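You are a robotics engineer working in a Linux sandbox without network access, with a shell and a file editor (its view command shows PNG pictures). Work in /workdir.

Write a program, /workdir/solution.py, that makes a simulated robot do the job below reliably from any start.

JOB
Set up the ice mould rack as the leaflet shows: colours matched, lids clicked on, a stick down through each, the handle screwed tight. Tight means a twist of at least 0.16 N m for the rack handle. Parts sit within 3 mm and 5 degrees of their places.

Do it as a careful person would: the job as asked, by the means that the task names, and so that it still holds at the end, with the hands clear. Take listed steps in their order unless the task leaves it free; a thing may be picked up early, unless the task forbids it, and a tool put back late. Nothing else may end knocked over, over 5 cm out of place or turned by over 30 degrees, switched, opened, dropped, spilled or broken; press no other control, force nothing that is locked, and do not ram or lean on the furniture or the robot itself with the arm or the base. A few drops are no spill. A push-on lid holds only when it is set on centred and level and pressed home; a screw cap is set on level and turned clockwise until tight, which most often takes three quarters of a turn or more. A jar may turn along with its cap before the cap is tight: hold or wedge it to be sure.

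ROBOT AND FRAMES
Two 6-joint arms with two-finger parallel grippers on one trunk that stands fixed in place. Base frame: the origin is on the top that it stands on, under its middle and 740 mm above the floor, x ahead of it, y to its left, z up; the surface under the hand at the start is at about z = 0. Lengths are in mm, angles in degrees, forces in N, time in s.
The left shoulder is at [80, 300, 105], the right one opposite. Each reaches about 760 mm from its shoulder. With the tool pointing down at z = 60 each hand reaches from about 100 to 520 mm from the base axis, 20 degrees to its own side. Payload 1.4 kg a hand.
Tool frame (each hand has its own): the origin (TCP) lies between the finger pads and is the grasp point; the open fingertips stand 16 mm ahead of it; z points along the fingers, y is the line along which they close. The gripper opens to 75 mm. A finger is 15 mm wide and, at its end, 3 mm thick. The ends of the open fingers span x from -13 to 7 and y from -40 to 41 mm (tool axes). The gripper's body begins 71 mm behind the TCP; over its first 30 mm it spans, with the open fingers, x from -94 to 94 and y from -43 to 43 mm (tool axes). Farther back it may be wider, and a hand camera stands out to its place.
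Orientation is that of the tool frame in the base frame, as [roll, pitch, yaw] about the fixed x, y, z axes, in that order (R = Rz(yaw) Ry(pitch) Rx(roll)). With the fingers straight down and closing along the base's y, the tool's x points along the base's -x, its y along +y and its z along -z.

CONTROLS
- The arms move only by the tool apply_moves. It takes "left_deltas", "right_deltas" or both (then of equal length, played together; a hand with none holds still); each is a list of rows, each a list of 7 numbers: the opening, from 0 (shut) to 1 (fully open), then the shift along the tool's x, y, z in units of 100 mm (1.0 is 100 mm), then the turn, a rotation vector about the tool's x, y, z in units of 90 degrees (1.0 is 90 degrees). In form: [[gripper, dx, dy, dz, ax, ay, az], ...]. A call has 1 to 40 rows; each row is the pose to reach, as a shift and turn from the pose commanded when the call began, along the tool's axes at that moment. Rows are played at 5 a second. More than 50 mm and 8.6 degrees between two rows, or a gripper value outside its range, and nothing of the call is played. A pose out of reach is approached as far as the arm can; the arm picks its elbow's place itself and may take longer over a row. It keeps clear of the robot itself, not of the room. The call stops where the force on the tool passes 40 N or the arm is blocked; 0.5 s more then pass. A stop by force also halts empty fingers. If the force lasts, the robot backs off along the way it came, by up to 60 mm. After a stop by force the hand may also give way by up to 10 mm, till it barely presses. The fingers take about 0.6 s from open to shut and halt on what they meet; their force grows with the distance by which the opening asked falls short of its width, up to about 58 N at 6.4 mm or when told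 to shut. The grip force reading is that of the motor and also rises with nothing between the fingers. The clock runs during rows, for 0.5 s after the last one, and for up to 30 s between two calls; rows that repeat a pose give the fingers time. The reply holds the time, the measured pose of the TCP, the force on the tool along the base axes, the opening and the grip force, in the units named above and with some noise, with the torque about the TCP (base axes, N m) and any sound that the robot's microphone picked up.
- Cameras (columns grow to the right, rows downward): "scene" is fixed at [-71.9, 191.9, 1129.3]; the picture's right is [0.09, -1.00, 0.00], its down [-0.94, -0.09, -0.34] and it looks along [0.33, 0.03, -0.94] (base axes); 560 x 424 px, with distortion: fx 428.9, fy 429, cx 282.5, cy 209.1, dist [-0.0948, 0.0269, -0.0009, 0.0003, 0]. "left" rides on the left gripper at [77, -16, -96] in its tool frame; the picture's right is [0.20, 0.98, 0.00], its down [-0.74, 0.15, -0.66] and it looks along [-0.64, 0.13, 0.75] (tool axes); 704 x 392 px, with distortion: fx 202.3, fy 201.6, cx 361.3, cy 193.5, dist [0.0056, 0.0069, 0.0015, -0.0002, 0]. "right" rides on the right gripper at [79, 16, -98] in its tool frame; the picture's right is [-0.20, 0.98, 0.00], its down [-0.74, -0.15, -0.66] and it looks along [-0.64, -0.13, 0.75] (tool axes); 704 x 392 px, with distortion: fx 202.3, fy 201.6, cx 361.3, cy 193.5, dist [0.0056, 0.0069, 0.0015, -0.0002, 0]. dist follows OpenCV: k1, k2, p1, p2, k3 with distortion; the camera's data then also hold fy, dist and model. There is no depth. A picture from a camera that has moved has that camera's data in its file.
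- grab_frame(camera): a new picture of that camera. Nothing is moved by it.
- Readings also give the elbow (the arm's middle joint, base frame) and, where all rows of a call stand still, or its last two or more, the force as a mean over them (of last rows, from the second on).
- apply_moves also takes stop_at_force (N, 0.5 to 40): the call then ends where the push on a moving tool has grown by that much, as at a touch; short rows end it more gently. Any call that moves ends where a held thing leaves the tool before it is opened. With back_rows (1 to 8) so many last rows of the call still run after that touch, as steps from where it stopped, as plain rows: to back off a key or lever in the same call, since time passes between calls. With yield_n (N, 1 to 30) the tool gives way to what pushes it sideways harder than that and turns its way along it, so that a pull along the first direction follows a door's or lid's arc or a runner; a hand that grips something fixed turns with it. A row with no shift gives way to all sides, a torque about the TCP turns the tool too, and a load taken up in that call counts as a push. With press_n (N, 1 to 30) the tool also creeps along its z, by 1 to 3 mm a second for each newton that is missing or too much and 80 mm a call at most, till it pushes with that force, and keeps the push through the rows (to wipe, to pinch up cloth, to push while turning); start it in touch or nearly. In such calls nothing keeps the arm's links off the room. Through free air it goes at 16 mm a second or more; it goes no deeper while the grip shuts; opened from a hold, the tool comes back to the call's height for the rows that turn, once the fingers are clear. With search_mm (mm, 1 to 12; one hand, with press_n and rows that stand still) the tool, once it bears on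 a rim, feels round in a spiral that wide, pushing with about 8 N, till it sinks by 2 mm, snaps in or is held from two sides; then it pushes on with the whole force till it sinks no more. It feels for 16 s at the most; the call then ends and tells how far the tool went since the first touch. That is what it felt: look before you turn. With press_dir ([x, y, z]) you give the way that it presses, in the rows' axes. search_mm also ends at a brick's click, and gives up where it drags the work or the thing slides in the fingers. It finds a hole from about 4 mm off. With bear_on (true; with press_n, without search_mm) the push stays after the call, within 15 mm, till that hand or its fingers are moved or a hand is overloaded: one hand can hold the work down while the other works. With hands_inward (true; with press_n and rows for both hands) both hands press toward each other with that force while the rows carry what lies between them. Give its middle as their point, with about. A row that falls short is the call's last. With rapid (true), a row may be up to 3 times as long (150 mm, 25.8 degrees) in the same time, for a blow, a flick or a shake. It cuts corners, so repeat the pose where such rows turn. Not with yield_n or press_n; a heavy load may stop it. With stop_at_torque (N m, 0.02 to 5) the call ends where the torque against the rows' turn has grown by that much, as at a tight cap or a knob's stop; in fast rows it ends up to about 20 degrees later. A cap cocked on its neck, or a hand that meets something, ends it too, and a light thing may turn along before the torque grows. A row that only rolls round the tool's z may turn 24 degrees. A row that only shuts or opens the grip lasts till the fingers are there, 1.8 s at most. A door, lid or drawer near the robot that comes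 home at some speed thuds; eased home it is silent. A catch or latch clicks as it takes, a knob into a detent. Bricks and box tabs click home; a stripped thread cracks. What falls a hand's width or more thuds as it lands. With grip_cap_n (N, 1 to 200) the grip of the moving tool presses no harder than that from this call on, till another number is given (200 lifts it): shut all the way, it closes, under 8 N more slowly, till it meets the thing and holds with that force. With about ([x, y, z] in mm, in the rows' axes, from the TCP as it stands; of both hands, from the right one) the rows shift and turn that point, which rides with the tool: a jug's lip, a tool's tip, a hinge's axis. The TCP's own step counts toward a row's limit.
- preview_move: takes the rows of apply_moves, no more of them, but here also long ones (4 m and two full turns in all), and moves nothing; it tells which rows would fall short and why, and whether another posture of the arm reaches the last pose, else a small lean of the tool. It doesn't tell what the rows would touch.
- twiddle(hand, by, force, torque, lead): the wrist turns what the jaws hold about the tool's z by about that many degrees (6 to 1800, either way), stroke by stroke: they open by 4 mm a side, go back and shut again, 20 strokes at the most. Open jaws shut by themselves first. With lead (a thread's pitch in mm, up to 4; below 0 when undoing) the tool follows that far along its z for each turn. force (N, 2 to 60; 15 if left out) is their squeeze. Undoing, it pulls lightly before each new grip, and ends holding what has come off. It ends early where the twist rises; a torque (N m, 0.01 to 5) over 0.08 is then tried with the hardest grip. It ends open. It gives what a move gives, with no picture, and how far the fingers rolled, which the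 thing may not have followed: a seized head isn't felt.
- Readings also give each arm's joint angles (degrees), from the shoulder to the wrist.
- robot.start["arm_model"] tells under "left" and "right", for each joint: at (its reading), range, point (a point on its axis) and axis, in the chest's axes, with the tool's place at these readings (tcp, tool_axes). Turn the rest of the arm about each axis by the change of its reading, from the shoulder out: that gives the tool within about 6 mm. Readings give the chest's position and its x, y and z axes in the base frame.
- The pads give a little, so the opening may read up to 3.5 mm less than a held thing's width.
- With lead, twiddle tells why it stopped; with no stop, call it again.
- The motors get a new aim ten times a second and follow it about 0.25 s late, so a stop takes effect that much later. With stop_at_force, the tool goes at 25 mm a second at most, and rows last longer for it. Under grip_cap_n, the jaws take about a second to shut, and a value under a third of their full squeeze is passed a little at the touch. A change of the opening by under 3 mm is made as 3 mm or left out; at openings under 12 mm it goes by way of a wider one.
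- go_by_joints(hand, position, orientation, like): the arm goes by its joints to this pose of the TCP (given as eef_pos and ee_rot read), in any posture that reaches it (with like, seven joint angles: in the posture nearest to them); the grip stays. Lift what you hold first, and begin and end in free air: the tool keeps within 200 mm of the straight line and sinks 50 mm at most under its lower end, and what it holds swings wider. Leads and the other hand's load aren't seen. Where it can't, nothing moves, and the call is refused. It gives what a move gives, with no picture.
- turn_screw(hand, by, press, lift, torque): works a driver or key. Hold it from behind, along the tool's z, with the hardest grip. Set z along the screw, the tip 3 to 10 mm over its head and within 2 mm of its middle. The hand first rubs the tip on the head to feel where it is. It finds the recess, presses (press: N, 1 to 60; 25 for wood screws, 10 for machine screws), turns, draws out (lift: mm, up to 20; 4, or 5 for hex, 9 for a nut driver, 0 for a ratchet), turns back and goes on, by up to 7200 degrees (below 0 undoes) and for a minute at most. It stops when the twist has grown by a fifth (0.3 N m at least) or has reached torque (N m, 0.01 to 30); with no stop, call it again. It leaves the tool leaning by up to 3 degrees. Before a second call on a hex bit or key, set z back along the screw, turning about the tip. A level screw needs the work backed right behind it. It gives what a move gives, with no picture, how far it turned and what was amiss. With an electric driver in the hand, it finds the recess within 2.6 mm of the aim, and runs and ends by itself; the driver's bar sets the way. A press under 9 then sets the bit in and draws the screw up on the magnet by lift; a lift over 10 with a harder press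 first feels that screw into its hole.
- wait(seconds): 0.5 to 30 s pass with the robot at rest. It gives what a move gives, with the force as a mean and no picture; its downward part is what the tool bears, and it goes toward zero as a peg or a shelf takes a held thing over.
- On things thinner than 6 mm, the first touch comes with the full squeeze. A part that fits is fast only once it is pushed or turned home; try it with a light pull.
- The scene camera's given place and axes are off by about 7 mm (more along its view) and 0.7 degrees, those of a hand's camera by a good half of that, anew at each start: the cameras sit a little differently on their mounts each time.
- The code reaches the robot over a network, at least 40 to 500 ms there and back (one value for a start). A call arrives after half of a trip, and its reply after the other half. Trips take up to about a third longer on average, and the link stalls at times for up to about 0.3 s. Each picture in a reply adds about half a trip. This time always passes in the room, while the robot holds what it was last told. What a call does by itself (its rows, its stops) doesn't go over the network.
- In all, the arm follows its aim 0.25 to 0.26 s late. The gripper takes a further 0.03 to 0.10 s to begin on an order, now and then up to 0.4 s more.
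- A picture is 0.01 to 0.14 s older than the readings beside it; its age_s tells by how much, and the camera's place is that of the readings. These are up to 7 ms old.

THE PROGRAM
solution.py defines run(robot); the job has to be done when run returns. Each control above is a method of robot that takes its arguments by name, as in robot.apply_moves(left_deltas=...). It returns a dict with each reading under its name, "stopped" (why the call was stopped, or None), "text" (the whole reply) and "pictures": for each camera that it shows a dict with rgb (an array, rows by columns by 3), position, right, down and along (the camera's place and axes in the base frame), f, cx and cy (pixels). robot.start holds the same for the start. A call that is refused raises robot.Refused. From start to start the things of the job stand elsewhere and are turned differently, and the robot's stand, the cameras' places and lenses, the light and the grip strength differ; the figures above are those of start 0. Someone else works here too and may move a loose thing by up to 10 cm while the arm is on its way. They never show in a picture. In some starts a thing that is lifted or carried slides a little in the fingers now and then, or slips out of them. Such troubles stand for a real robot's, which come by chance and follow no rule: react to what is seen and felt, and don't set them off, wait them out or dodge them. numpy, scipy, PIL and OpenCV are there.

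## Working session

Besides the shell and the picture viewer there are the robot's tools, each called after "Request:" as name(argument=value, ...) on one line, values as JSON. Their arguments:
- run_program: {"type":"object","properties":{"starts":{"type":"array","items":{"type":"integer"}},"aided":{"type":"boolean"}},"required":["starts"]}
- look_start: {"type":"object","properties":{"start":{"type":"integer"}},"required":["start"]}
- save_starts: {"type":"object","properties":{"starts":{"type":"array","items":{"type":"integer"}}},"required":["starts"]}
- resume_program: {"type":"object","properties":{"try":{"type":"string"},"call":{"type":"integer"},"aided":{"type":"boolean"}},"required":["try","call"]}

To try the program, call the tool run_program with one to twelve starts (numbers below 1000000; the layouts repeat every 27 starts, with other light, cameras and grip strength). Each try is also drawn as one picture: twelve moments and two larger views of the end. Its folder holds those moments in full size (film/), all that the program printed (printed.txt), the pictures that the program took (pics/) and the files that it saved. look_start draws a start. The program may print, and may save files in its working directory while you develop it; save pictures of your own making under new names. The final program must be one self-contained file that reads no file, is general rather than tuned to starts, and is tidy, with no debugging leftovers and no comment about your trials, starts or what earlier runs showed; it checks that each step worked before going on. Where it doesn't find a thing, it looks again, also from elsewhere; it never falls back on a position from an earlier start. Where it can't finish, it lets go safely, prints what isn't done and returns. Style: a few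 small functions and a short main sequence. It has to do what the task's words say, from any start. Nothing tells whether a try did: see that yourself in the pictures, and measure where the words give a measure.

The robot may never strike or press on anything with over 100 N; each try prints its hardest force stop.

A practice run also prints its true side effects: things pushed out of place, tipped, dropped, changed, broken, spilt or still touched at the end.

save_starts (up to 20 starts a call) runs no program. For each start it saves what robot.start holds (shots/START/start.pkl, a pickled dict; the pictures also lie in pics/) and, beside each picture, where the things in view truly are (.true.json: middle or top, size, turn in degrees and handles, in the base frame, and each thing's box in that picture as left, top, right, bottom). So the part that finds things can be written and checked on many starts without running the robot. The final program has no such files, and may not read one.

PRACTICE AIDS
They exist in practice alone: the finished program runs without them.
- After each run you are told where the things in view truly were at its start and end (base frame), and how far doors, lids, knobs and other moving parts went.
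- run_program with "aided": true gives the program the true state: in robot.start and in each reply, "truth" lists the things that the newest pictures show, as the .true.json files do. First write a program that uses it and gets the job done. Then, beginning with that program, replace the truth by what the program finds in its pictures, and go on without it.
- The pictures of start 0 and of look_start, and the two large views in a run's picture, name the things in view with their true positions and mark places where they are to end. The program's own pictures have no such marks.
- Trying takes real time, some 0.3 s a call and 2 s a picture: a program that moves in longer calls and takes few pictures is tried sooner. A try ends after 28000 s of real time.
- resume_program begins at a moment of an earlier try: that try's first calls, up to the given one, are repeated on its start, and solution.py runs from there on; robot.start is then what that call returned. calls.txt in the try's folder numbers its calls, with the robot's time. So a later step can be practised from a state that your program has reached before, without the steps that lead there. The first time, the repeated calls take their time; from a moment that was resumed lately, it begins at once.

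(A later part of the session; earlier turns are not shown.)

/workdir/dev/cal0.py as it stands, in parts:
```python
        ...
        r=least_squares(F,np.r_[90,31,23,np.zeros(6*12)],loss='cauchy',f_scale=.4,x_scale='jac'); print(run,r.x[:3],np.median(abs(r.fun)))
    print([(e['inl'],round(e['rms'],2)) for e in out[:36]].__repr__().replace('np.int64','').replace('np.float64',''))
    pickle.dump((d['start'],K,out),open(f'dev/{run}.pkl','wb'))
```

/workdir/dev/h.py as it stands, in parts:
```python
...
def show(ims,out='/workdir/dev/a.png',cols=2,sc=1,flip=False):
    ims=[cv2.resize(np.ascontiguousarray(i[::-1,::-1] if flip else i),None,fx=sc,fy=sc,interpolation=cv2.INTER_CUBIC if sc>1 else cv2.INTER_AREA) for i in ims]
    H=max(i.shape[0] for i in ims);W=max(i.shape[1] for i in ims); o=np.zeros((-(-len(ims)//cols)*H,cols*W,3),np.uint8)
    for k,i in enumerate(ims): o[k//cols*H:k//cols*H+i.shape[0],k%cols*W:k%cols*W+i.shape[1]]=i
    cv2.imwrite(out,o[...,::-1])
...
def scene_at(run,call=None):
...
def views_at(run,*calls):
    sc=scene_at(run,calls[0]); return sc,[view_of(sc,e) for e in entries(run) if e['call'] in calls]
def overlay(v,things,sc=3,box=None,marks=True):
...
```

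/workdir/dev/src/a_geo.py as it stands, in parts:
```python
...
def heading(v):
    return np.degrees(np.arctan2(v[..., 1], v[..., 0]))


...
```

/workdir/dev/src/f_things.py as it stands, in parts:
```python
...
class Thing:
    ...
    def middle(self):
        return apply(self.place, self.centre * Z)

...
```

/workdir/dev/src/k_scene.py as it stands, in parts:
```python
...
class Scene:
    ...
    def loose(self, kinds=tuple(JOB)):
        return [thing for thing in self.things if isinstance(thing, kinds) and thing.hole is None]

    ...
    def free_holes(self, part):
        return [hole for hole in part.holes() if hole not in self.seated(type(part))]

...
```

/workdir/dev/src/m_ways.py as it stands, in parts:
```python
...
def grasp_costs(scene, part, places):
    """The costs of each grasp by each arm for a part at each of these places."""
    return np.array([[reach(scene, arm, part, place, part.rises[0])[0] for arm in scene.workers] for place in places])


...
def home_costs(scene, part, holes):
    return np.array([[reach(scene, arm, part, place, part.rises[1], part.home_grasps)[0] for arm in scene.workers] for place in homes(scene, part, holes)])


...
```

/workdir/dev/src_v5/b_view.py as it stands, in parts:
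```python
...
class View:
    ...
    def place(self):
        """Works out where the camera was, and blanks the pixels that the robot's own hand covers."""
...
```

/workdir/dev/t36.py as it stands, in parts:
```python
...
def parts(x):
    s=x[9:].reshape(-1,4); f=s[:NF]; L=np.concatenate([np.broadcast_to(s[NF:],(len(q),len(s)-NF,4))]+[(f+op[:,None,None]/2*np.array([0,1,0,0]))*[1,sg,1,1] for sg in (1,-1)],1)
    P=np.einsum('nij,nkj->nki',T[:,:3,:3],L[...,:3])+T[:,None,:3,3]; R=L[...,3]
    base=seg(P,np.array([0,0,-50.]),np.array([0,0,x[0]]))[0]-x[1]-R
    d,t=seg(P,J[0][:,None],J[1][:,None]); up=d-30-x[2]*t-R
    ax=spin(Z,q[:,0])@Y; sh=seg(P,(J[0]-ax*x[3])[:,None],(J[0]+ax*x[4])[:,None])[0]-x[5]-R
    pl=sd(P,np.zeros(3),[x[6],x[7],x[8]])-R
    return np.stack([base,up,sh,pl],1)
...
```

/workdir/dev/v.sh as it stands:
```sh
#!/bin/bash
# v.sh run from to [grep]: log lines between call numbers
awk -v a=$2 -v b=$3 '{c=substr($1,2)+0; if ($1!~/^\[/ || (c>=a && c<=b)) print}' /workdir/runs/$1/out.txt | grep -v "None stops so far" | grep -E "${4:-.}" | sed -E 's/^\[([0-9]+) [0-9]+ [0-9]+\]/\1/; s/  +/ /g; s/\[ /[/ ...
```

```bash
cd /workdir/dev; cat src/g_find.py; cat > t54.py <<'E'
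from h import *
ims=[]
for run,c,mid in (('030_start126',583,(363,574,22)),('030_start127',565,(355,660,16)),('030_start127',574,(355,660,16)),('030_start127',639,(355,660,16))):
    sc,V=views_at(run,c); v=V[0]
    H=sc.loose(Handle)
    ims.append(overlay(v,H,2,(np.array(mid),320,240)))
show(ims,cols=2,sc=1)
E
python3 t54.py
```

```text
# ---------------------------------------------------------------- finding things

def search_rack(view, tops):
    """The likeliest rack pose in a picture and its score; tops is the height of what each hole holds, or 0."""
    cell = 4
    radius = np.hypot(*np.mgrid[-11:12, -11:12]) * cell
    table = grid(range(20, 620, cell), range(-420, 580, cell), [0])[:, :, 0]
    above = {z: view.at(table + (z or Rack.centre) * Z) for z in {0, *tops}}
    bare = np.array([(0, 38, 0), (0, -38, 0), (0, 105, 0), (0, -105, 0), (74, 38, 0), (74, -38, 0), (-74, 38, 0), (-74, -38, 0)])

    def match(z, colour):
        inside, around = (radius <= 27, radius > 33) if z else ((radius >= 22) & (radius <= 32), radius > 38)
        found = np.float32(np.nan_to_num(view.tint(above[z], colour) if z else hue(above[z], colour)))
        return cv2.GaussianBlur(cv2.filter2D(found, -1, inside / inside.sum() - around / around.sum()), (0, 0), 1)

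    maps = [match(z, colour) for z, colour in zip(tops, Rack.hole_colours)]
    maps += [cv2.GaussianBlur(np.nan_to_num(2 * greyness(above[0]) - 1), (0, 0), 1.5)] * len(bare)
    best = (-9, None)
    for yaw in range(-45, 46, 3):
        steps = np.round(apply(level_pose(0, 0, yaw), np.r_[Rack.holes, bare])[:, :2] / cell).astype(int)
        each = np.array([np.roll(found, -step, (0, 1)) for found, step in zip(maps, steps)])
        score = each[:6].mean(0) + np.maximum(each[0:6:2], each[1:6:2]).min(0) + 0.4 * each[6:].mean(0)
        at = np.unravel_index(score.argmax(), score.shape)
        best = max(best, (score[at], level_pose(*table[at][:2], yaw)), key=lambda found: found[0])
    return best


def sight_rack(view, place, slop):
    """The empty rack's pose as one picture shows it when the camera's aim may be off by slop degrees, or None."""
    probes = np.array([Rack.holes[:, None] + circle(radius, n=20) for radius in (27, 34, 18)]).reshape(-1, 3)
    for step, count in ((1.2, int(slop / 1.2)), (0.4, 2)):
        turns = [rot([a * step, b * step, 0]) for a in range(-count, count + 1) for b in range(-count, count + 1)]
        places = view.camera @ pose(turns) @ inv(view.camera) @ place
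        seen = view.at(apply(places, probes)).reshape(len(places), 3, 3, -1, 3)
        place = places[(sum(np.nansum(hue(seen[:, :, colour], colour), -1) for colour in range(3)) @ [1, -0.5, -0.5]).argmax()]
    rack = Rack(place)
    rack.refit([view], [20, 20, 20, 5, 5, 5], (6, 5, 4, 3, 2, 2))
    marks = rack.marks(view, rack.place, 2)[0]
    marks = marks[abs(misses(view, marks, rack.place)) < 0.8]
    return rack.place if len(marks) > 130 and len(np.unique(np.round(marks[:, 1] / 76))) == 3 else None


def search_holder(views, slots):
    """The likeliest pose of the holder that has sticks at these slots: pale strips that stand out from what is behind them."""
    cell = 3
    table = grid(range(150, 560, cell), range(-500, 500, cell), [0])[:, :, 0]
    votes, seen = np.zeros((2, *table.shape[:2]))
    for view in views:
        near = np.linalg.norm(table - view.eye, axis=-1) < 520
        aside = 9 * unit(np.cross(table[near] - view.eye, Z))
        for z in (75, 95, 112):
            middle, *flanks = (view.at(table[near] + z * Z + side * aside) for side in (0, -1, 1))
            contrast = np.min([np.linalg.norm(middle - flank, axis=-1) for flank in flanks], 0)
            votes[near] += np.nan_to_num(view.tint(middle, PALE) * ramp(contrast, 10, 40))
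            seen[near] += np.isfinite(contrast)
    votes = cv2.GaussianBlur(votes / (seen + 6), (0, 0), 0.7)
    best = (-1, None)
    for yaw in range(50, 131):
        steps = np.round(np.outer(slots, spin(Z, yaw)[:2, 0]) / cell).astype(int)
        score = sum(np.roll(votes, -step, (0, 1)) for step in steps) * (1 - abs(yaw - 90) / 1000)
        at = np.unravel_index(score.argmax(), score.shape)
        best = max(best, (score[at], level_pose(*table[at][:2], yaw, BOARD)), key=lambda found: found[0])
    return best[1]


def blobs(view, colour):
    """Patches as big as a part of this colour (for steel, as the handle's knob): middle, spot on the table, and share of wood round each."""
    rgb = view.colours()
    mask = np.uint8(view.tint(rgb, colour) > 0.5)
    if colour == STEEL:
        mask = cv2.morphologyEx(mask * (brightness(rgb) < 0.6 * np.nanmedian(brightness(rgb))), cv2.MORPH_CLOSE, np.ones((5, 5)))
        mask = cv2.morphologyEx(mask, cv2.MORPH_OPEN, np.ones((5, 5)))
    _, _, stats, centres = cv2.connectedComponentsWithStats(mask, connectivity=4)
    low, high = (250, 4000) if colour == STEEL else (400, 12000)
    for centre, (_, _, width, height, area) in zip(centres[1:], stats[1:]):
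        spot = view.on_level(centre, 25) if area > 50 else 9999 * X
        if -120 < spot[0] < 660 and abs(spot[1]) < 820 and low < area / view.scale(spot) ** 2 < high:
            around = view.woodiness(view.colours(centre + circle(0.6, n=24)[:, :2] * (width + 8, height + 8)))
            yield centre, spot, np.nansum(around) / max(np.isfinite(around).sum(), 8)


def guesses(view, colour, centre, floor):
    """The parts and poses that might explain a blob, on a floor of this height."""
    if colour == STEEL:
        knob = view.on_level(centre, floor + 15)
        handles = [Handle.lying(STEEL, knob, yaw, 88) for yaw in range(0, 360, 3)]
        return [handles[np.nan_to_num(Handle.rod_scores(view, np.array([handle.place for handle in handles]))).argmax()]]
    poses = [(Lid, 12, 0, 0), (Mould, 37, 0, 0)] + [(Mould, 21, yaw, 85) for yaw in range(0, 360, 30)]
    poses += [(Mould, 32, yaw, 55) for yaw in range(0, 360, 60)]
    return [kind.lying(colour, view.on_level(centre, floor + z), yaw, tilt) for kind, z, yaw, tilt in poses]


def nearest_views(views, point, count):
    showing = [view for view in views if np.isfinite(view.at(point + circle(22, n=6))[:, 0]).sum() >= 4]
    return sorted(showing, key=lambda view: np.linalg.norm(view.eye - point))[:count]


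def explain(views, view, parts, others):
    """Those of the guesses that look best in one picture, fitted to the nearest ones, each with its score."""
    ranked = sorted(((part.colouring(view) or 0, n) for n, part in enumerate(parts)), reverse=True)
    for part in [parts[n] for rank, (colouring, n) in enumerate(ranked) if colouring > 0.3 and (rank < 2 or parts[n].tilt < 1)]:
        near, part.others = nearest_views(views, part.middle, 4), others
        if np.median([part.colouring(other) or 0 for other in near + [view]]) > 0.15:
            part.refit(near)
            yield part.likeness(near) or 0, part


def find_parts(views, colours, others, wanted):
    """The moulds, lids and handles of these colours that the pictures show on the table at wanted spots, the surest first."""
    found = []
    for colour in colours:
        seen = [(view, centre, spot) for view in views for centre, spot, wood in blobs(view, colour) if wood > 0.25 and wanted(spot)]
        for view, centre, spot in sorted(seen, key=lambda blob: np.linalg.norm(blob[0].eye - blob[2])):
            sure = [part.middle for score, part in found if part.colour == colour and score > 0.7]
            if not any(np.linalg.norm(view.project(point) - centre) < 22 * view.scale(spot) for point in sure):
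                found += explain(views, view, guesses(view, colour, centre, BOARD / 2), others)
    kept = []
    for score, part in sorted(found, key=lambda one: -one[0]):
        if score > 0.3 and 2 < part.middle[2] < 55 and all(np.linalg.norm((part.middle - other.middle)[:2]) > 38 for other in kept):
            part.score = score
            kept.append(part)
    return kept
```

View /workdir/dev/a.png

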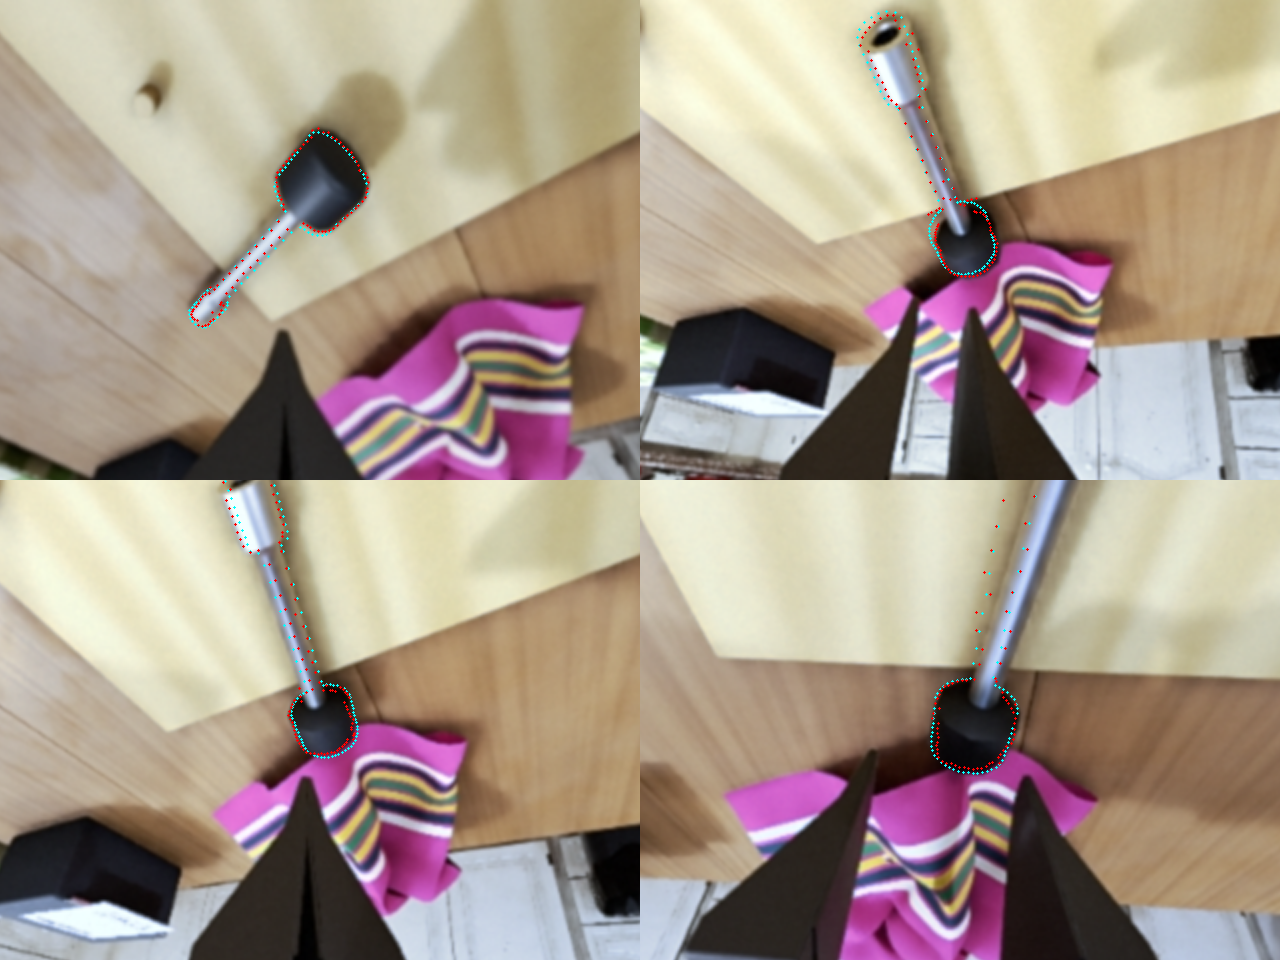

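```bash
cd /workdir/dev; cat src/b_view.py
```

```text
# ---------------------------------------------------------------- pictures

PURPLE, ORANGE, GREEN, STEEL, PALE = range(5)
COLOURS = ("purple ", "orange ", "green ", "", "")


def balanced(rgb):
    """A picture with its grain smoothed and the light's own colour taken out."""
    rgb = cv2.GaussianBlur(np.float32(rgb), (0, 0), 0.65)
    some = rgb[::3, ::3].reshape(-1, 3)
    greys = some[(some.min(1) > 0.68 * some.max(1)) & (some.max(1) < 245) & (some.max(1) > 40)]
    cast = np.median(greys / greys.mean(1, keepdims=True), 0) if len(greys) > 200 else np.ones(3)
    return np.uint8(np.clip(rgb / (1 + (cast - 1) * ramp(rgb.max(-1, keepdims=True), 250, 210)) + 0.5, 0, 255))


def brightness(rgb):
    return rgb.mean(-1)


def chroma(rgb):
    return np.ptp(rgb, axis=-1)


def greyness(rgb):
    return ramp(chroma(rgb) / (rgb.max(-1) + 15), 0.32, 0.15)


def warmth(rgb):
    return (rgb[..., 0] - rgb[..., 2]) / np.interp(rgb[..., 1], [0, 30, 70, 130, 255], [25, 45, 70, 90, 90])


def yellowness(rgb):
    """About 0.5 for the table's wood, and 0.7 for that of the boards and sticks."""
    return (rgb[..., 1] - rgb[..., 2]) / np.maximum(rgb[..., 0] - rgb[..., 2], 1)


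def hue(rgb, colour):
    """How near the hue is to purple, orange or green, from 0 to 1, however pale it is."""
    r, g, b = np.moveaxis(rgb, -1, 0)
    floor = 3 + 0.04 * g
    if colour == PURPLE:
        return ramp(b - g, floor, 2.5 * floor) * ramp(r - g, -0.1 * floor, floor) * ramp((b - g) / (abs(r - g) + 4), 0.45, 0.7)
    if colour == ORANGE:
        return ramp(r - b, 2 * floor, 4 * floor) * ramp(r - g, -floor, 0) * ramp(g - b, 0, floor)
    return ramp(g - b, floor, 3 * floor) * ramp(g - r, 0.1 * floor, floor)


def camera_pose(picture):
    u, _, v = np.linalg.svd(np.c_[picture["right"], picture["down"], picture["along"]])
    return pose(u @ v, picture["position"])


class View:
    """A hand camera's picture, with the joint angles and the opening that were read for it."""

    TABLE = grid(range(20, 500, 8), range(-300, 500, 8), [0])

    def __init__(self, picture, arm):
        self.arm, self.q, self.width = arm, arm.q.copy(), arm.width
        self.focal, self.centre = np.array([picture["f"], picture["fy"]]), np.array([picture["cx"], picture["cy"]])
        self.dist = np.array(picture["dist"], float)
        self.pixels = cv2.cvtColor(balanced(picture["rgb"]), cv2.COLOR_RGB2RGBA)
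        self.place()
        table = warmth(self.at(self.TABLE))
        arm.wood = np.r_[arm.wood, table[table > 0.45]][-20000:]
        self.wood = np.median(arm.wood)

    def place(self):
        """Works out where the camera was, and blanks the pixels that the robot's own hand covers."""
        self.tool = self.arm.tool_at(self.q)
        self.camera = self.tool @ self.arm.mount()
        self.eye = self.camera[:3, 3]
        mask = np.full(self.pixels.shape[:2], 255, np.uint8)
        for corners in hand_pieces(self.width):
            uv = self.project(apply(self.tool, corners))
            cv2.fillConvexPoly(mask, cv2.convexHull(np.int32(uv[np.isfinite(uv[:, 0])])), 0)
        self.pixels[..., 3] = cv2.erode(mask, np.ones((5, 5)))

    def project(self, points):
        p = (np.asarray(points, float) - self.eye) @ self.camera[:3, :3]
        depth = np.where(p[..., 2] > 0.3 * np.linalg.norm(p, axis=-1), p[..., 2], np.nan)
        x, y, (k1, k2, p1, p2, k3) = p[..., 0] / depth, p[..., 1] / depth, self.dist
        r = x * x + y * y
        grow = 1 + r * (k1 + r * (k2 + r * k3))
        bent = [x * grow + 2 * p1 * x * y + p2 * (r + 2 * x * x), y * grow + p1 * (r + 2 * y * y) + 2 * p2 * x * y]
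        return np.stack(bent, -1) * self.focal + self.centre

    def on_level(self, uv, z):
        """Where the ray through a pixel meets the height z."""
        flat = cv2.undistortPoints(((uv - self.centre) / self.focal).reshape(1, 1, 2), np.eye(3), self.dist)
        ray = self.camera[:3, :3] @ np.r_[flat[0, 0], 1]
        return self.eye + ray * (z - self.eye[2]) / min(ray[2], -1e-3)

    def scale(self, point):
        """Pixels per millimetre at a point."""
        return self.focal[0] / max((point - self.eye) @ self.camera[:3, 2], 20)

    def colours(self, uv=None):
        """The colours at pixel places of any shape, or all of them; NaN outside the picture and on the hand."""
        found = self.pixels
        if uv is not None:
            flat = np.clip(np.nan_to_num(uv, nan=-9), -9, 9999).reshape(-1, 2).astype(np.float32)
            found = cv2.remap(found, np.resize(flat, (len(flat) // 512 + 1, 512, 2)), None, cv2.INTER_LINEAR)
            found = found.reshape(-1, 4)[:len(flat)].reshape(*uv.shape[:-1], 4)
        return np.where(found[..., 3:] > 250, np.float32(found[..., :3]), np.float32("nan"))

    def at(self, points):
        return self.colours(self.project(points))

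    def woodiness(self, rgb):
        yellow = yellowness(rgb)
        return ramp(yellow, 0.3, 0.4) * ramp(yellow, 1, 0.85) * ramp(warmth(rgb) / self.wood, 1.55, 1.3) * (1 - greyness(rgb))

    def tint(self, rgb, colour):
        """How well colours fit a part, from 0 to 1; orange has to stand out from the wood of the table."""
        if colour == PURPLE:
            r, g, b = np.moveaxis(rgb, -1, 0)
            return ramp((b - g + 0.2 * (r - g)) / (g + 15), 0.06, 0.2) * ramp((r - g) / (g + 15), 0.03, 0.15)
        if colour == ORANGE:
            return hue(rgb, ORANGE) * ramp(warmth(rgb) / self.wood, 1.25, 1.55)
        if colour == PALE:
            return self.woodiness(rgb) * ramp(yellowness(rgb), 0.55, 0.62)
        return hue(rgb, GREEN) if colour == GREEN else greyness(rgb)


def edge_marks(view, points, uv, normal, reach, feature=None, sign=None, half=None):
    """Looks across an outline, reach pixels to each side, for a step. Gives marks (point, pixel found, normal) and the steps' heights.

    With a sign, only steps count where the feature falls (1) or rises (-1) along the normal.
    With half, it looks for a strip that is twice so many pixels wide."""
    steps = np.arange(-reach - 1, reach + 1.01, 0.5)

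    def falls(uv):
        profile = view.colours(uv[:, None] + normal[:, None] * steps[:, None])
        profile = feature(profile) if feature else profile
        fall = profile[:, :-2] - profile[:, 2:]
        return np.linalg.norm(fall, axis=-1) if sign is None else np.maximum(fall * sign, 0)
    fall = falls(uv) if half is None else np.sqrt(falls(uv - normal * half) * falls(uv + normal * half))
    seen, fall, steps = np.isfinite(fall).all(1), np.nan_to_num(fall), steps[1:-1]
    best = (fall * (1 - 0.4 * (steps / (reach + 1)) ** 2)).argmax(1)
    height = fall[np.arange(len(best)), best]
    weight = np.maximum(fall - 0.4 * height[:, None], 0) * (abs(steps - steps[best, None]) <= 1.5)
    offset = (weight * steps).sum(1) / (weight.sum(1) + 1e-9)
    return np.c_[points, uv + normal * offset[:, None], normal], np.where(seen, height, np.nan)


def outline(view, place, corners, count=48):
    """Points along the outline of a convex shape: in its own axes, as pixels, and the outward normals there."""
    uv = view.project(apply(place, corners))
    if not np.isfinite(uv).all():
        return np.zeros((0, 3)), np.zeros((0, 2)), np.zeros((0, 2))
    hull = cv2.convexHull(uv.astype(np.float32), returnPoints=False)[:, 0]
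    ahead = np.roll(hull, -1)
    lengths = np.linalg.norm(uv[ahead] - uv[hull], axis=1)
    at = (np.arange(count) + 0.5) * lengths.sum() / count
    side = np.searchsorted(lengths.cumsum(), at)
    back = ((lengths.cumsum()[side] - at) / lengths[side])[:, None]
    points = corners[hull[side]] * back + corners[ahead[side]] * (1 - back)
    return points, view.project(apply(place, points)), unit(uv[ahead[side]] - uv[hull[side]])[:, ::-1] * [1, -1]


def line(view, place, points, direction):
    """Like an outline, for points on straight lines that run in this direction."""
    uv = view.project(apply(place, points))
    return points, uv, unit(view.project(apply(place, points + direction)) - uv)[:, ::-1] * [1, -1]


def misses(view, marks, place):
    """How many pixels each mark lies off the thing's outline."""
    return ((view.project(apply(place, marks[:, :3])) - marks[:, 3:5]) * marks[:, 5:7]).sum(1)


def solve(residuals, spread, scale=1.0, start=None, rounds=4):
    """Robust least squares for small corrections whose likely size is known."""
    spread = np.asarray(spread, float)
    x = np.zeros(len(spread)) if start is None else np.array(start, float)
    for _ in range(rounds):
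        miss = residuals(x)
        slope = np.nan_to_num([(residuals(x + step) - miss) / 1e-4 for step in 1e-4 * np.diag(spread)]) / scale
        miss, move = np.nan_to_num(miss) / scale, np.zeros(len(x))
        for _ in range(4):
            weighted = slope / (1 + (miss + move @ slope) ** 2)
            move = -np.linalg.solve(weighted @ slope.T + np.eye(len(x)), weighted @ miss + x / spread)
        x = x + move * spread
    return x
```

```bash
cd /workdir/dev; echo == 124; W=140 ./v.sh 030_start124 490 9999 | head -24;  echo == 130; W=140 ./v.sh 030_start130 565 9999 | grep -v " turn "| head -40; echo == 121; W=140 ./v.sh 030_start121 514 9999 | grep -v " turn " | head -50
```

```text
== 124
492 check stick [396.9 -104. 65.1] 0.24 0.96
495 check stick [393.5 36.8 65. ] 0.10 0.97
495 no way stick [396.9 -104. 65.1] stick [395.3 -73.9 65.1] stick [393.5 36.8 65. ]
538 swept stick [397 -104 65] t0 0.96 | stick [395 -74 65] t0 0.97 | stick [393 37 65] t0 0.97
538 no way stick [396.9 -104. 65.1] stick [395.3 -73.9 65.1] stick [393.5 36.8 65. ]
583 swept stick [397 -104 65] t0 0.96 | stick [395 -74 65] t0 0.97 | stick [393 37 65] t0 0.97
583 no way stick [396.9 -104. 65.1] stick [395.3 -73.9 65.1] stick [393.5 36.8 65. ]
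628 swept stick [397 -104 65] t0 0.96 | stick [395 -74 65] t0 0.97 | stick [393 37 65] t0 0.97
628 no way stick [396.9 -104. 65.1] stick [395.3 -73.9 65.1] stick [393.5 36.8 65. ]
673 swept stick [397 -104 65] t0 0.96 | stick [395 -74 65] t0 0.97 | stick [393 37 65] t0 0.97
674 GAVE UP
== 130
566 rack [0.2 1.2 -0.5 -0. -0. 0.1] 0.92
566 in hand [3.5 -0.5 1. 1. 2.3 -0.5] 0.82
566 deliver stick 2 [-8.5 -1.2 105.6 70.5 -31.7 80.9]
568 rack near [0.4 -0.7 0.7 -0. 0. -0.4] 0.84
568 in hand [-0.5 -0.1 0. -0.4 0.5 0.2] 0.97
568 truly [331.7 203.2 160.8] mould [332, 206, 41] y154 t0 | stick [332, 204, 163] y-92 t3
570 lowered [0.6 0.2 31.8] [2.8 -3.6 24.4] [1.5 -0.2 4.5]
571 >> apply_moves None the left tool went since the first touch: [-3.9, 0.6, -1.9]
571 sought 22.12
572 TROUBLE the stick did not go in
573 recover 1.60 1.60
575 rack [-0.2 1.1 -0.2 -0. -0. 0.5] 0.95
575 in hand [0.7 0.1 0. -0.4 1.2 0.3] 0.94
575 deliver stick 2 [-7.3 -0.3 104.9 71.7 -33.6 81.9]
577 rack near [0.2 -0.6 0.4 -0. 0. -0.6] 0.89
577 in hand [-1.1 0.1 -0.2 -0.3 -0.4 0.2] 0.92
577 truly [333.6 206.2 161.4] mould [332, 206, 41] y163 t0 | stick [334, 207, 164] y-92 t2
581 lowered [-0.2 0.8 32.6] [0.2 -0.4 14.4] [2. 0.2 0.6]
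585 slid 0.00
588 PLACED stick 2
592 check stick [387.6 -156.2 64.9] 0.10 0.65
592 no way stick [387.6 -156.2 64.9]
636 swept stick [388 -156 65] t0 0.65
636 no way stick [387.6 -156.2 64.9]
680 swept stick [388 -156 65] t0 0.65
680 no way stick [387.6 -156.2 64.9]
724 swept stick [388 -156 65] t0 0.65
724 no way stick [387.6 -156.2 64.9]
768 swept stick [388 -156 65] t0 0.65
769 GAVE UP
== 121
514 rack near [-0.6 1.1 0.3 0. 0. 0.1] 0.69
514 in hand [3.2 0.3 0.6 -0.3 2.6 0.2] 0.42
514 truly [230.7 167.3 152. ] mould [232, 169, 41] y101 t0 | stick [231, 169, 152] y-90 t1
519 lowered [0.4 -0.6 32. ] [-0.5 6.5 26.3] [1.7 2.8 5.1]
520 >> apply_moves stopped in row 2 (right hand): it sank and bears again, or is held from two sides; the commanded pose is now the measured
520 sought 4.24
521 TROUBLE the stick did not go in
522 recover 1.40 1.40
524 rack [1.5 -1. -0.1 0. 0. -0.2] 0.62
524 in hand [-1.5 0. -0.2 -0.3 -1.6 0.2] 0.43
524 deliver stick 5 [67.8 31.8 64.5 52.3 10.7 -20.1]
526 rack near [-1.8 0.9 -0.8 0. 0. 0.3] 0.69
526 in hand [0.4 -0. 0. 0.4 0.8 -0.2] 0.30
526 truly [230.4 170.4 160.5] mould [231, 168, 41] y105 t0 | stick [231, 171, 161] y-90 t4
529 lowered [0.4 -0.5 31.8] [2.5 7.9 27.4] [1.4 3.4 5.4]
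530 >> apply_moves stopped in row 2 (right hand): it sank and bears again, or is held from two sides; the commanded pose is now the measured
530 sought 4.65
531 TROUBLE the stick did not go in
532 recover 1.40 1.40
534 rack [2.6 -1. 0.1 0. 0. -0.5] 0.56
534 in hand [-2.6 -0. -0.4 0.1 -2.1 -0. ] 0.45
534 deliver stick 5 [67.7 33.1 62.6 54.4 10.6 -20. ]
536 rack near [-2.3 1. 0.4 0. 0. 0.3] 0.63
536 in hand [0.2 -0.1 -0. 0. 0. 0. ] 0.47
536 truly [232.5 170.9 159.9] mould [231, 168, 41] y105 t0 | stick [233, 170, 159] y-90 t5
544 lowered [0.3 0.2 32. ] [3.2 7. 28.3] [1.6 2.9 4.8]
545 >> apply_moves None the right tool went since the first touch: [6.3, 14.3, -8.3]
545 sought 20.20
546 TROUBLE the stick did not go in
547 recover 1.40 1.40
549 rack [1.9 -1. -0.6 0. 0. -0.3] 0.75
549 in hand [0.9 -0.2 -0. 0.4 0.9 -0.2] 0.92
549 deliver stick 5 [67.5 32.4 63.8 53.1 11.4 -19.8]
551 rack near [-1.8 1. 0.8 0. 0. 0.4] 0.65
551 in hand [1.4 0.1 0.2 0.2 1.5 -0.1] 0.47
551 truly [231.1 168.9 151.5] mould [230, 167, 44] y106 t12 | stick [231, 169, 153] y-90 t8
559 lowered [-0.4 0.3 30.2] [0.6 0.4 17.9] [1.5 3.1 1.1]
560 >> apply_moves None the right tool went since the first touch: [-2.4, 5.1, -6.4]
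560 sought 9.79
561 TROUBLE the stick did not go in
562 recover 1.40 1.40
564 rack [2.2 -1.4 0.1 0. 0. -0.4] 0.57
564 in hand [-1.4 -0.2 -0.4 0.6 -0.7 -0.4] 0.22
564 deliver stick 5 [67.1 31.9 64.6 52.3 12.6 -19.6]
566 rack near [-2.4 1.2 -0.4 0. 0. 0.4] 0.66
566 in hand [0.2 -0.3 -0.3 1. 0.9 -0.6] 0.82
566 truly [232.2 170.5 160.6] mould [231, 168, 41] y106 t0 | stick [231, 169, 165] y-90 t29
571 lowered [-0.4 -0.4 30.9] [0. -2.6 11.7] [0.3 2.6 0.4]
575 slid 0.00
578 PLACED stick 5
```

```bash
cd /workdir/dev; cat src/c_room.py; sed -n 95,185p src/a_geo.py; cat > t55.py <<'E'
from h import *
for run,c in (('030_start124',410),('030_start124',495),('030_start130',440)):
    sc=scene_at(run,c); parts=sc.loose(Stick); print(run,c,len(parts),sc.rack.middle,heading(sc.rack.place[:3,0]),heading(sc.holder.place[:3,0]))
    holes=sc.free_holes(parts[0])
    take=np.array([grasp_costs(sc,p,[p.place])[0] for p in parts]); home=home_costs(sc,parts[0],holes)
    for p,t in zip(parts,take):
        print(p.middle.round(),'L',(t[0]+home[:,0]).min(1).round(1),'R',(t[1]+home[:,1]).min(1).round(1),'leans L',sorted({-60+10*(i//4) for i in np.flatnonzero(np.isfinite(t[0]))}),'R',sorted({-60+10*(i//4) for i in np.flatnonzero(np.isfinite(t[1]))}))
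    for h,t in zip(holes,home): print(h,'leans L',sorted({-60+10*(i//4) for i in np.flatnonzero(np.isfinite(t[0]))}),'R',sorted({-60+10*(i//4) for i in np.flatnonzero(np.isfinite(t[1]))}))
E
python3 t55.py | sed 's/np.int64//g; s/[()]//g'
```

```text
# ---------------------------------------------------------------- what stands in the way

# A solid is a box with rounded upright edges, given in the axes of the thing that it belongs to:
# half its length, half its width, the rounding's radius at its foot and at its top, its foot and its top.
MAST = [(shift(0, 0, 0), solid) for solid in ((0, 0, 52, 52, 0, 60), (0, 0, 30, 30, 60, 900))]
BOARD = 8.0  # the thickness of the boards on the table


def beads(*knots, count):
    """Balls (x, y, z, radius) evenly along each stretch between these."""
    return np.vstack([np.linspace(a, b, count, endpoint=False) for a, b in zip(knots, knots[1:])] + [knots[-1:]])


FINGER = np.vstack([beads((tip, 1.5, 14.5, 1.5), (waist, 4, -7, 4), (root, 14, -55, 13), count=4)
                    for tip, waist, root in ((3.5, 3, -4), (0.5, -6, -18), (-2.5, -15, -32), (-5.5, -24, -46))]
                   + [beads((-62, 15, -64, 15), (-80, 15, -64, 15), count=1)])
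BODY = np.vstack([beads((-79, y, -79, 21), (-13, y, -79, 21), count=3) for y in (-32, -11, 11, 32)]
                 + [beads((-44, 0, -110, 36), (-44, 0, -180, 38), count=3), [(-84, 0, -112, 28)]])
CAMERA = beads((86, 17, -106, 32), (60, 14, -130, 20), (-5, 0, -135, 20), count=2)


# The hand as the robot sees it when it stops it short of the arm's own base and upper arm: three balls on a finger, and the rest.
GUARD = np.array([(1, 2, 5, 27), (-4, 15, -60, 33), (-43, 1, -58, 46),
                  (91, -16, -110, 29), (83, -30, -110, 28), (-27, 2, -79, 61), (-49, -1, -173, 53), (38, -9, -114, 24)], float)


def moved_balls(T, balls):
    centres = apply(T, balls[:, :3])
    return np.concatenate([centres, np.broadcast_to(balls[:, 3:], centres.shape[:-1] + (1,))], -1)


def link_solid(start, end, radius):
    along = unit(end - start)
    across = unit(np.cross(along, (0.3, 0.5, 0.8)))
    return pose(np.c_[across, np.cross(along, across), along], start), (0, 0, radius, radius, -0.7 * radius, np.linalg.norm(end - start) + 0.7 * radius)


class Obstacles:
    """Solids, each with its pose, and the clutter on the table, to measure distances from."""

    FAR = 30.0

    def __init__(self, solids, clutter=None):
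        self.places, self.sizes = (np.array(column, float) for column in zip(*solids))
        self.middles = self.places[:, :3, 3] + self.places[:, :3, 2] * self.sizes[:, 4:].mean(1, keepdims=True)
        halves = np.c_[self.sizes[:, :2] + self.sizes[:, 2:4].max(1, keepdims=True), np.diff(self.sizes[:, 4:]) / 2]
        self.bounds = (abs(self.places[:, :3, :3]) @ halves[..., None])[..., 0]
        self.clutter = clutter

    def distance(self, points, within):
        """How far each point is from the nearest solid, where that is within so far."""
        flat = points.reshape(-1, 3)
        least = np.full(len(flat), float(within))
        near = (self.middles + self.bounds > flat.min(0, initial=9999) - within) & (self.middles - self.bounds < flat.max(0, initial=-9999) + within)
        for n in np.flatnonzero(near.all(1)):
            half_x, half_y, low_radius, top_radius, low, top = self.sizes[n]
            x, y, z = self.places[n, :3, :3].T @ (flat - self.places[n, :3, 3]).T
            x, y, beyond = np.maximum(abs(x) - half_x, 0), np.maximum(abs(y) - half_y, 0), np.maximum(low - z, z - top)
            aside = np.sqrt(x * x + y * y) - low_radius - (top_radius - low_radius) * ramp(z, low, top)
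            least = np.minimum(least, np.where((aside > 0) & (beyond > 0), np.sqrt(aside ** 2 + beyond ** 2), np.maximum(aside, beyond)))
        return least.reshape(points.shape[:-1])

    def clearance(self, balls):
        """For each row of balls, the least distance to a solid, the clutter or the table, up to FAR."""
        least = np.minimum(self.distance(balls[..., :3], self.FAR + 45), balls[..., 2] - np.minimum(2 * balls[..., 3] - 3, BOARD))
        if self.clutter is not None:
            least = np.minimum(least, self.clutter.distance(balls[..., :3]))
        return np.minimum(least - balls[..., 3], self.FAR).min(-1)

    def hide(self, points, eye):
        """Which of the points a solid hides from the eye, or nearly."""
        depths = np.r_[5:60:4, 60:170:7]
        rays = points[:, None] + unit(eye - points)[:, None] * depths[:, None]
        return (self.distance(rays, 4) < np.minimum(depths / 5, 3)).any(1)
    a = np.arange(n) * 2 * np.pi / n
    return np.c_[radius * np.cos(a), radius * np.sin(a), np.full(n, float(z))]


def drum(radius, low, high):
    return np.r_[circle(radius, low, 64), circle(radius, high, 64)]


# The arm: shoulder offset, upper arm, forearm, wrist link, and the TCP seen from the wrist.
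SHOULDER, UPPER, FOREARM, WRIST, REACH = 20.0, 264.0, np.array([245.0, 0, 60]), 74.0, np.array([44.0, 0, 166.3])
LIMITS = np.array([[-145, 145], [-88, 118], [20, 175], [-88, 88], [-88, 88], [-118, 118]], float)


def chain(base, q):
    """For joint angles q (any leading shape): the places of shoulder, elbow and the two wrist joints, and the tool's pose."""
    q = np.moveaxis(np.asarray(q, float), -1, 0)
    yaw, fore = spin(Z, q[0]), q[1] + q[2] - 90
    last = yaw @ spin(Y, fore + q[3])
    links = [yaw @ (SHOULDER * X), yaw @ spin(Y, q[1]) @ (UPPER * Z), yaw @ spin(Y, fore) @ FOREARM, last @ (WRIST * X)]
    joints = base + np.cumsum(links, 0)
    R = last @ spin(Z, q[4]) @ spin(X, q[5]) @ spin(Y, 90)
    return joints, pose(R, joints[-1] + R @ REACH)


def forward(base, q):
    return chain(base, q)[1]


def inverse(base, T):
    """Joint angles for tool poses T. Where the arm is too short, it is stretched beyond the elbow's limit."""
    wrist = T[..., :3, 3] - T[..., :3, :3] @ REACH - base
    yaw = heading(wrist)
    R = spin(Z, -yaw) @ T[..., :3, :3]
    pitch = np.degrees(np.arctan2(-R[..., 2, 2], R[..., 0, 2]))
    side = np.degrees(np.arcsin(np.clip(R[..., 1, 2], -1, 1)))
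    rest = spin(Z, -side) @ spin(Y, -pitch) @ R
    r = np.hypot(wrist[..., 0], wrist[..., 1]) - SHOULDER - WRIST * np.cos(np.radians(pitch))
    z = wrist[..., 2] + WRIST * np.sin(np.radians(pitch))
    d, fore = np.hypot(r, z), np.linalg.norm(FOREARM)
    upper = np.degrees(np.arctan2(r, z) - np.arccos(np.clip((d * d + UPPER ** 2 - fore ** 2) / (2 * d * UPPER), -1, 1)))
    elbow = np.degrees(np.arccos(np.clip((d * d - UPPER ** 2 - fore ** 2) / (2 * UPPER * fore), -1, 1)) + np.arctan2(FOREARM[2], FOREARM[0]))
    roll = np.degrees(np.arctan2(rest[..., 2, 1], rest[..., 1, 1]))
    return np.stack([yaw, upper, elbow, wrap(pitch - upper - elbow + 90), side, roll], -1)


def slack(q):
    """Degrees left to the nearest joint limit; negative when out of reach."""
    return np.minimum(q - LIMITS[:, 0], LIMITS[:, 1] - q).min(-1)


def leaning(azimuth, tilt, roll=0.0, side=0.0):
    """Tool axes: fingers down, leaning by tilt toward the azimuth and by side across it, then rolled."""
    return spin(Z, azimuth) @ spin(Y, -np.asarray(tilt)) @ spin(X, side) @ spin(Z, roll) @ DOWN


class ArmModel:
    """Where an arm's tool and camera truly are for given joint readings."""

    SPREAD = np.array([0.7, 0.7, 0.7, 3, 3, 3, 2, 2, 2, 4, 4, 6, 0.5, 0.5, 0.5])

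    def __init__(self, base, start, mount):
        self.base, self.given_mount = np.asarray(base, float), mount
        self.first = inverse(self.base, start)
        self.errors = np.zeros(15)  # of the six joints, the tool's first place, the camera's place and its turn

    def foot(self, errors=None):
        errors = self.errors if errors is None else errors
        return errors[6:9] + forward(self.base, self.first)[:3, 3] - forward(0, self.first + errors[:6])[:3, 3]

    def tool_at(self, q, errors=None):
        errors = self.errors if errors is None else errors
        return forward(self.foot(errors), q + errors[:6])

    def joints_for(self, T):
        return inverse(self.foot(), T) - self.errors[:6]

    def mount(self, errors=None):
        return nudged(self.given_mount, (self.errors if errors is None else errors)[9:])


def box(low, high):
    return grid(*zip(low, high)).reshape(-1, 3)


def hand_pieces(width):
    """The hand as convex pieces, each given by its corners in the tool's axes."""
    tip = np.array([[x, y, z] for z, xs, ys in ((16, (-7, 5), (0, 3)), (-7, (-28, 7), (0, 8)), (-55, (-58, 8), (2, 26)), (-68, (-58, 8), (2, 26)))
                    for x in xs for y in ys], float)
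    heel = box((-92, 2, -70), (-50, 28, -54))
    fingers = [(piece + width / 2 * Y) * [1, side, 1] for side in (1, -1) for piece in (tip, heel)]
    return fingers + [box((-95, -48, -95), (3, 48, -62)), box((-76, -32, -160), (-12, 32, -95))]
030_start124 410 6 [309.22 245.13  48.64] 0.4226009755684477 90.0
[ 393. -107.   65.] L [inf inf inf inf inf inf] R [inf inf inf inf inf 2.1] leans L [] R [-40, -30, -20, -10, 0, 10, 20, 30, 40]
[393. -71.  65.] L [inf inf inf inf inf 7.8] R [inf inf inf inf inf 3.1] leans L [-30] R [-40, -30, -20, -10, 0, 20, 30, 40]
[393. -35.  65.] L [inf inf inf inf 8.1 6. ] R [inf inf inf inf inf 3.1] leans L [-50, -30] R [-40, -30, -20, -10, 0, 40]
[393.   1.  65.] L [inf inf 5.9 5.6 3.2 1.9] R [inf inf inf 7.7 7.8 7.7] leans L [-40, -30, -20] R [-50, -30, -20, -10]
[393.  37.  65.] L [inf inf 6.  4.6 3.2 1.9] R [inf inf inf inf inf inf] leans L [-40, -30, -20, -10] R [-30, -20]
[393.  73.  65.] L [inf inf 4.6 3.8 3.2 1.9] R [inf inf inf inf inf inf] leans L [-40, -30, -20, -10, 10, 20, 30] R [-30]
0 leans L [] R []
1 leans L [] R [-60]
2 leans L [-20, 10, 20, 30, 40] R [-60]
3 leans L [-30, -20, -10, 20, 30] R [-60, -50]
4 leans L [-60, -50, -40, -30, -20, 10, 20, 30, 40, 50, 60] R [-60, -50, -40]
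5 leans L [-60, -50, -40, -30, -20, -10, 10, 20, 30, 40, 50, 60] R [-60, -50, -40, -30]
030_start124 495 3 [307.8  243.65  48.2 ] 0.41828394332283786 90.0
[ 397. -104.   65.] L [inf inf inf] R [inf inf inf] leans L [] R [-40, -30, -20, -10, 0, 10, 20, 30, 40]
[395. -74.  65.] L [inf inf inf] R [inf inf inf] leans L [-30] R [-40, -30, -20, -10, 0, 10, 20, 30, 40]
[393.  37.  65.] L [inf inf 3.1] R [inf inf inf] leans L [-40, -30, -20, -10] R [-30, -20]
0 leans L [] R []
1 leans L [] R []
4 leans L [-60, -50, -40, -30, -20, -10, 10, 20, 30, 40, 50, 60] R [-60, -50, -40]
030_start130 440 6 [285.16 207.2   47.96] -2.785689219691086 90.0
[ 393. -155.   65.] L [inf inf inf inf inf inf] R [inf inf inf 4.3 2.2 2.2] leans L [] R [-40, -30, -20, -10, 0, 10, 20, 30, 40]
[ 393. -119.   65.] L [inf inf inf inf inf inf] R [inf inf inf 4.3 3.2 2.5] leans L [] R [-40, -30, -20, -10, 0, 10, 20, 30, 40]
[393. -83.  65.] L [inf inf inf inf 4.4 4.4] R [inf inf inf 3.7 3.2 2.5] leans L [-50, -30] R [-40, -30, -20, -10, 0, 10, 20, 30, 40]
[393. -47.  65.] L [5.6 inf 2.2 2.5 1.7 1.6] R [inf 7.7 7.8 7.7 7.9 4.2] leans L [-60, -50, -40, -30, -20] R [-50, -30, -20, -10, 0, 20]
[393. -11.  65.] L [3.2 inf 2.2 2.4 1.7 1.6] R [inf inf inf inf inf 5.8] leans L [-50, -40, -30, -20, -10] R [-30, -20, -10]
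[393.  25.  65.] L [3.1 inf 2.1 2.3 1.7 1. ] R [inf inf inf inf inf 5.7] leans L [-50, -40, -30, -20, -10] R [-30, -20, -10]
0 leans L [-20, -10, 0, 10, 20, 30] R [-60]
1 leans L [0] R [-60, -50]
2 leans L [-50, -40, -30, -20, -10, 0, 10, 20, 30, 40, 50] R [-60, -50, -40]
3 leans L [-40, -30, -20, -10, 0, 10, 20, 30, 40, 50] R [-60, -50, -40]
4 leans L [-60, -50, -40, -30, -20, -10, 0, 10, 20, 30, 40, 50, 60] R [-60, -50, -40, -30]
5 leans L [-60, -50, -40, -30, -20, -10, 0, 20, 30, 40, 50, 60] R [-60, -50, -40, -30, -20]
```

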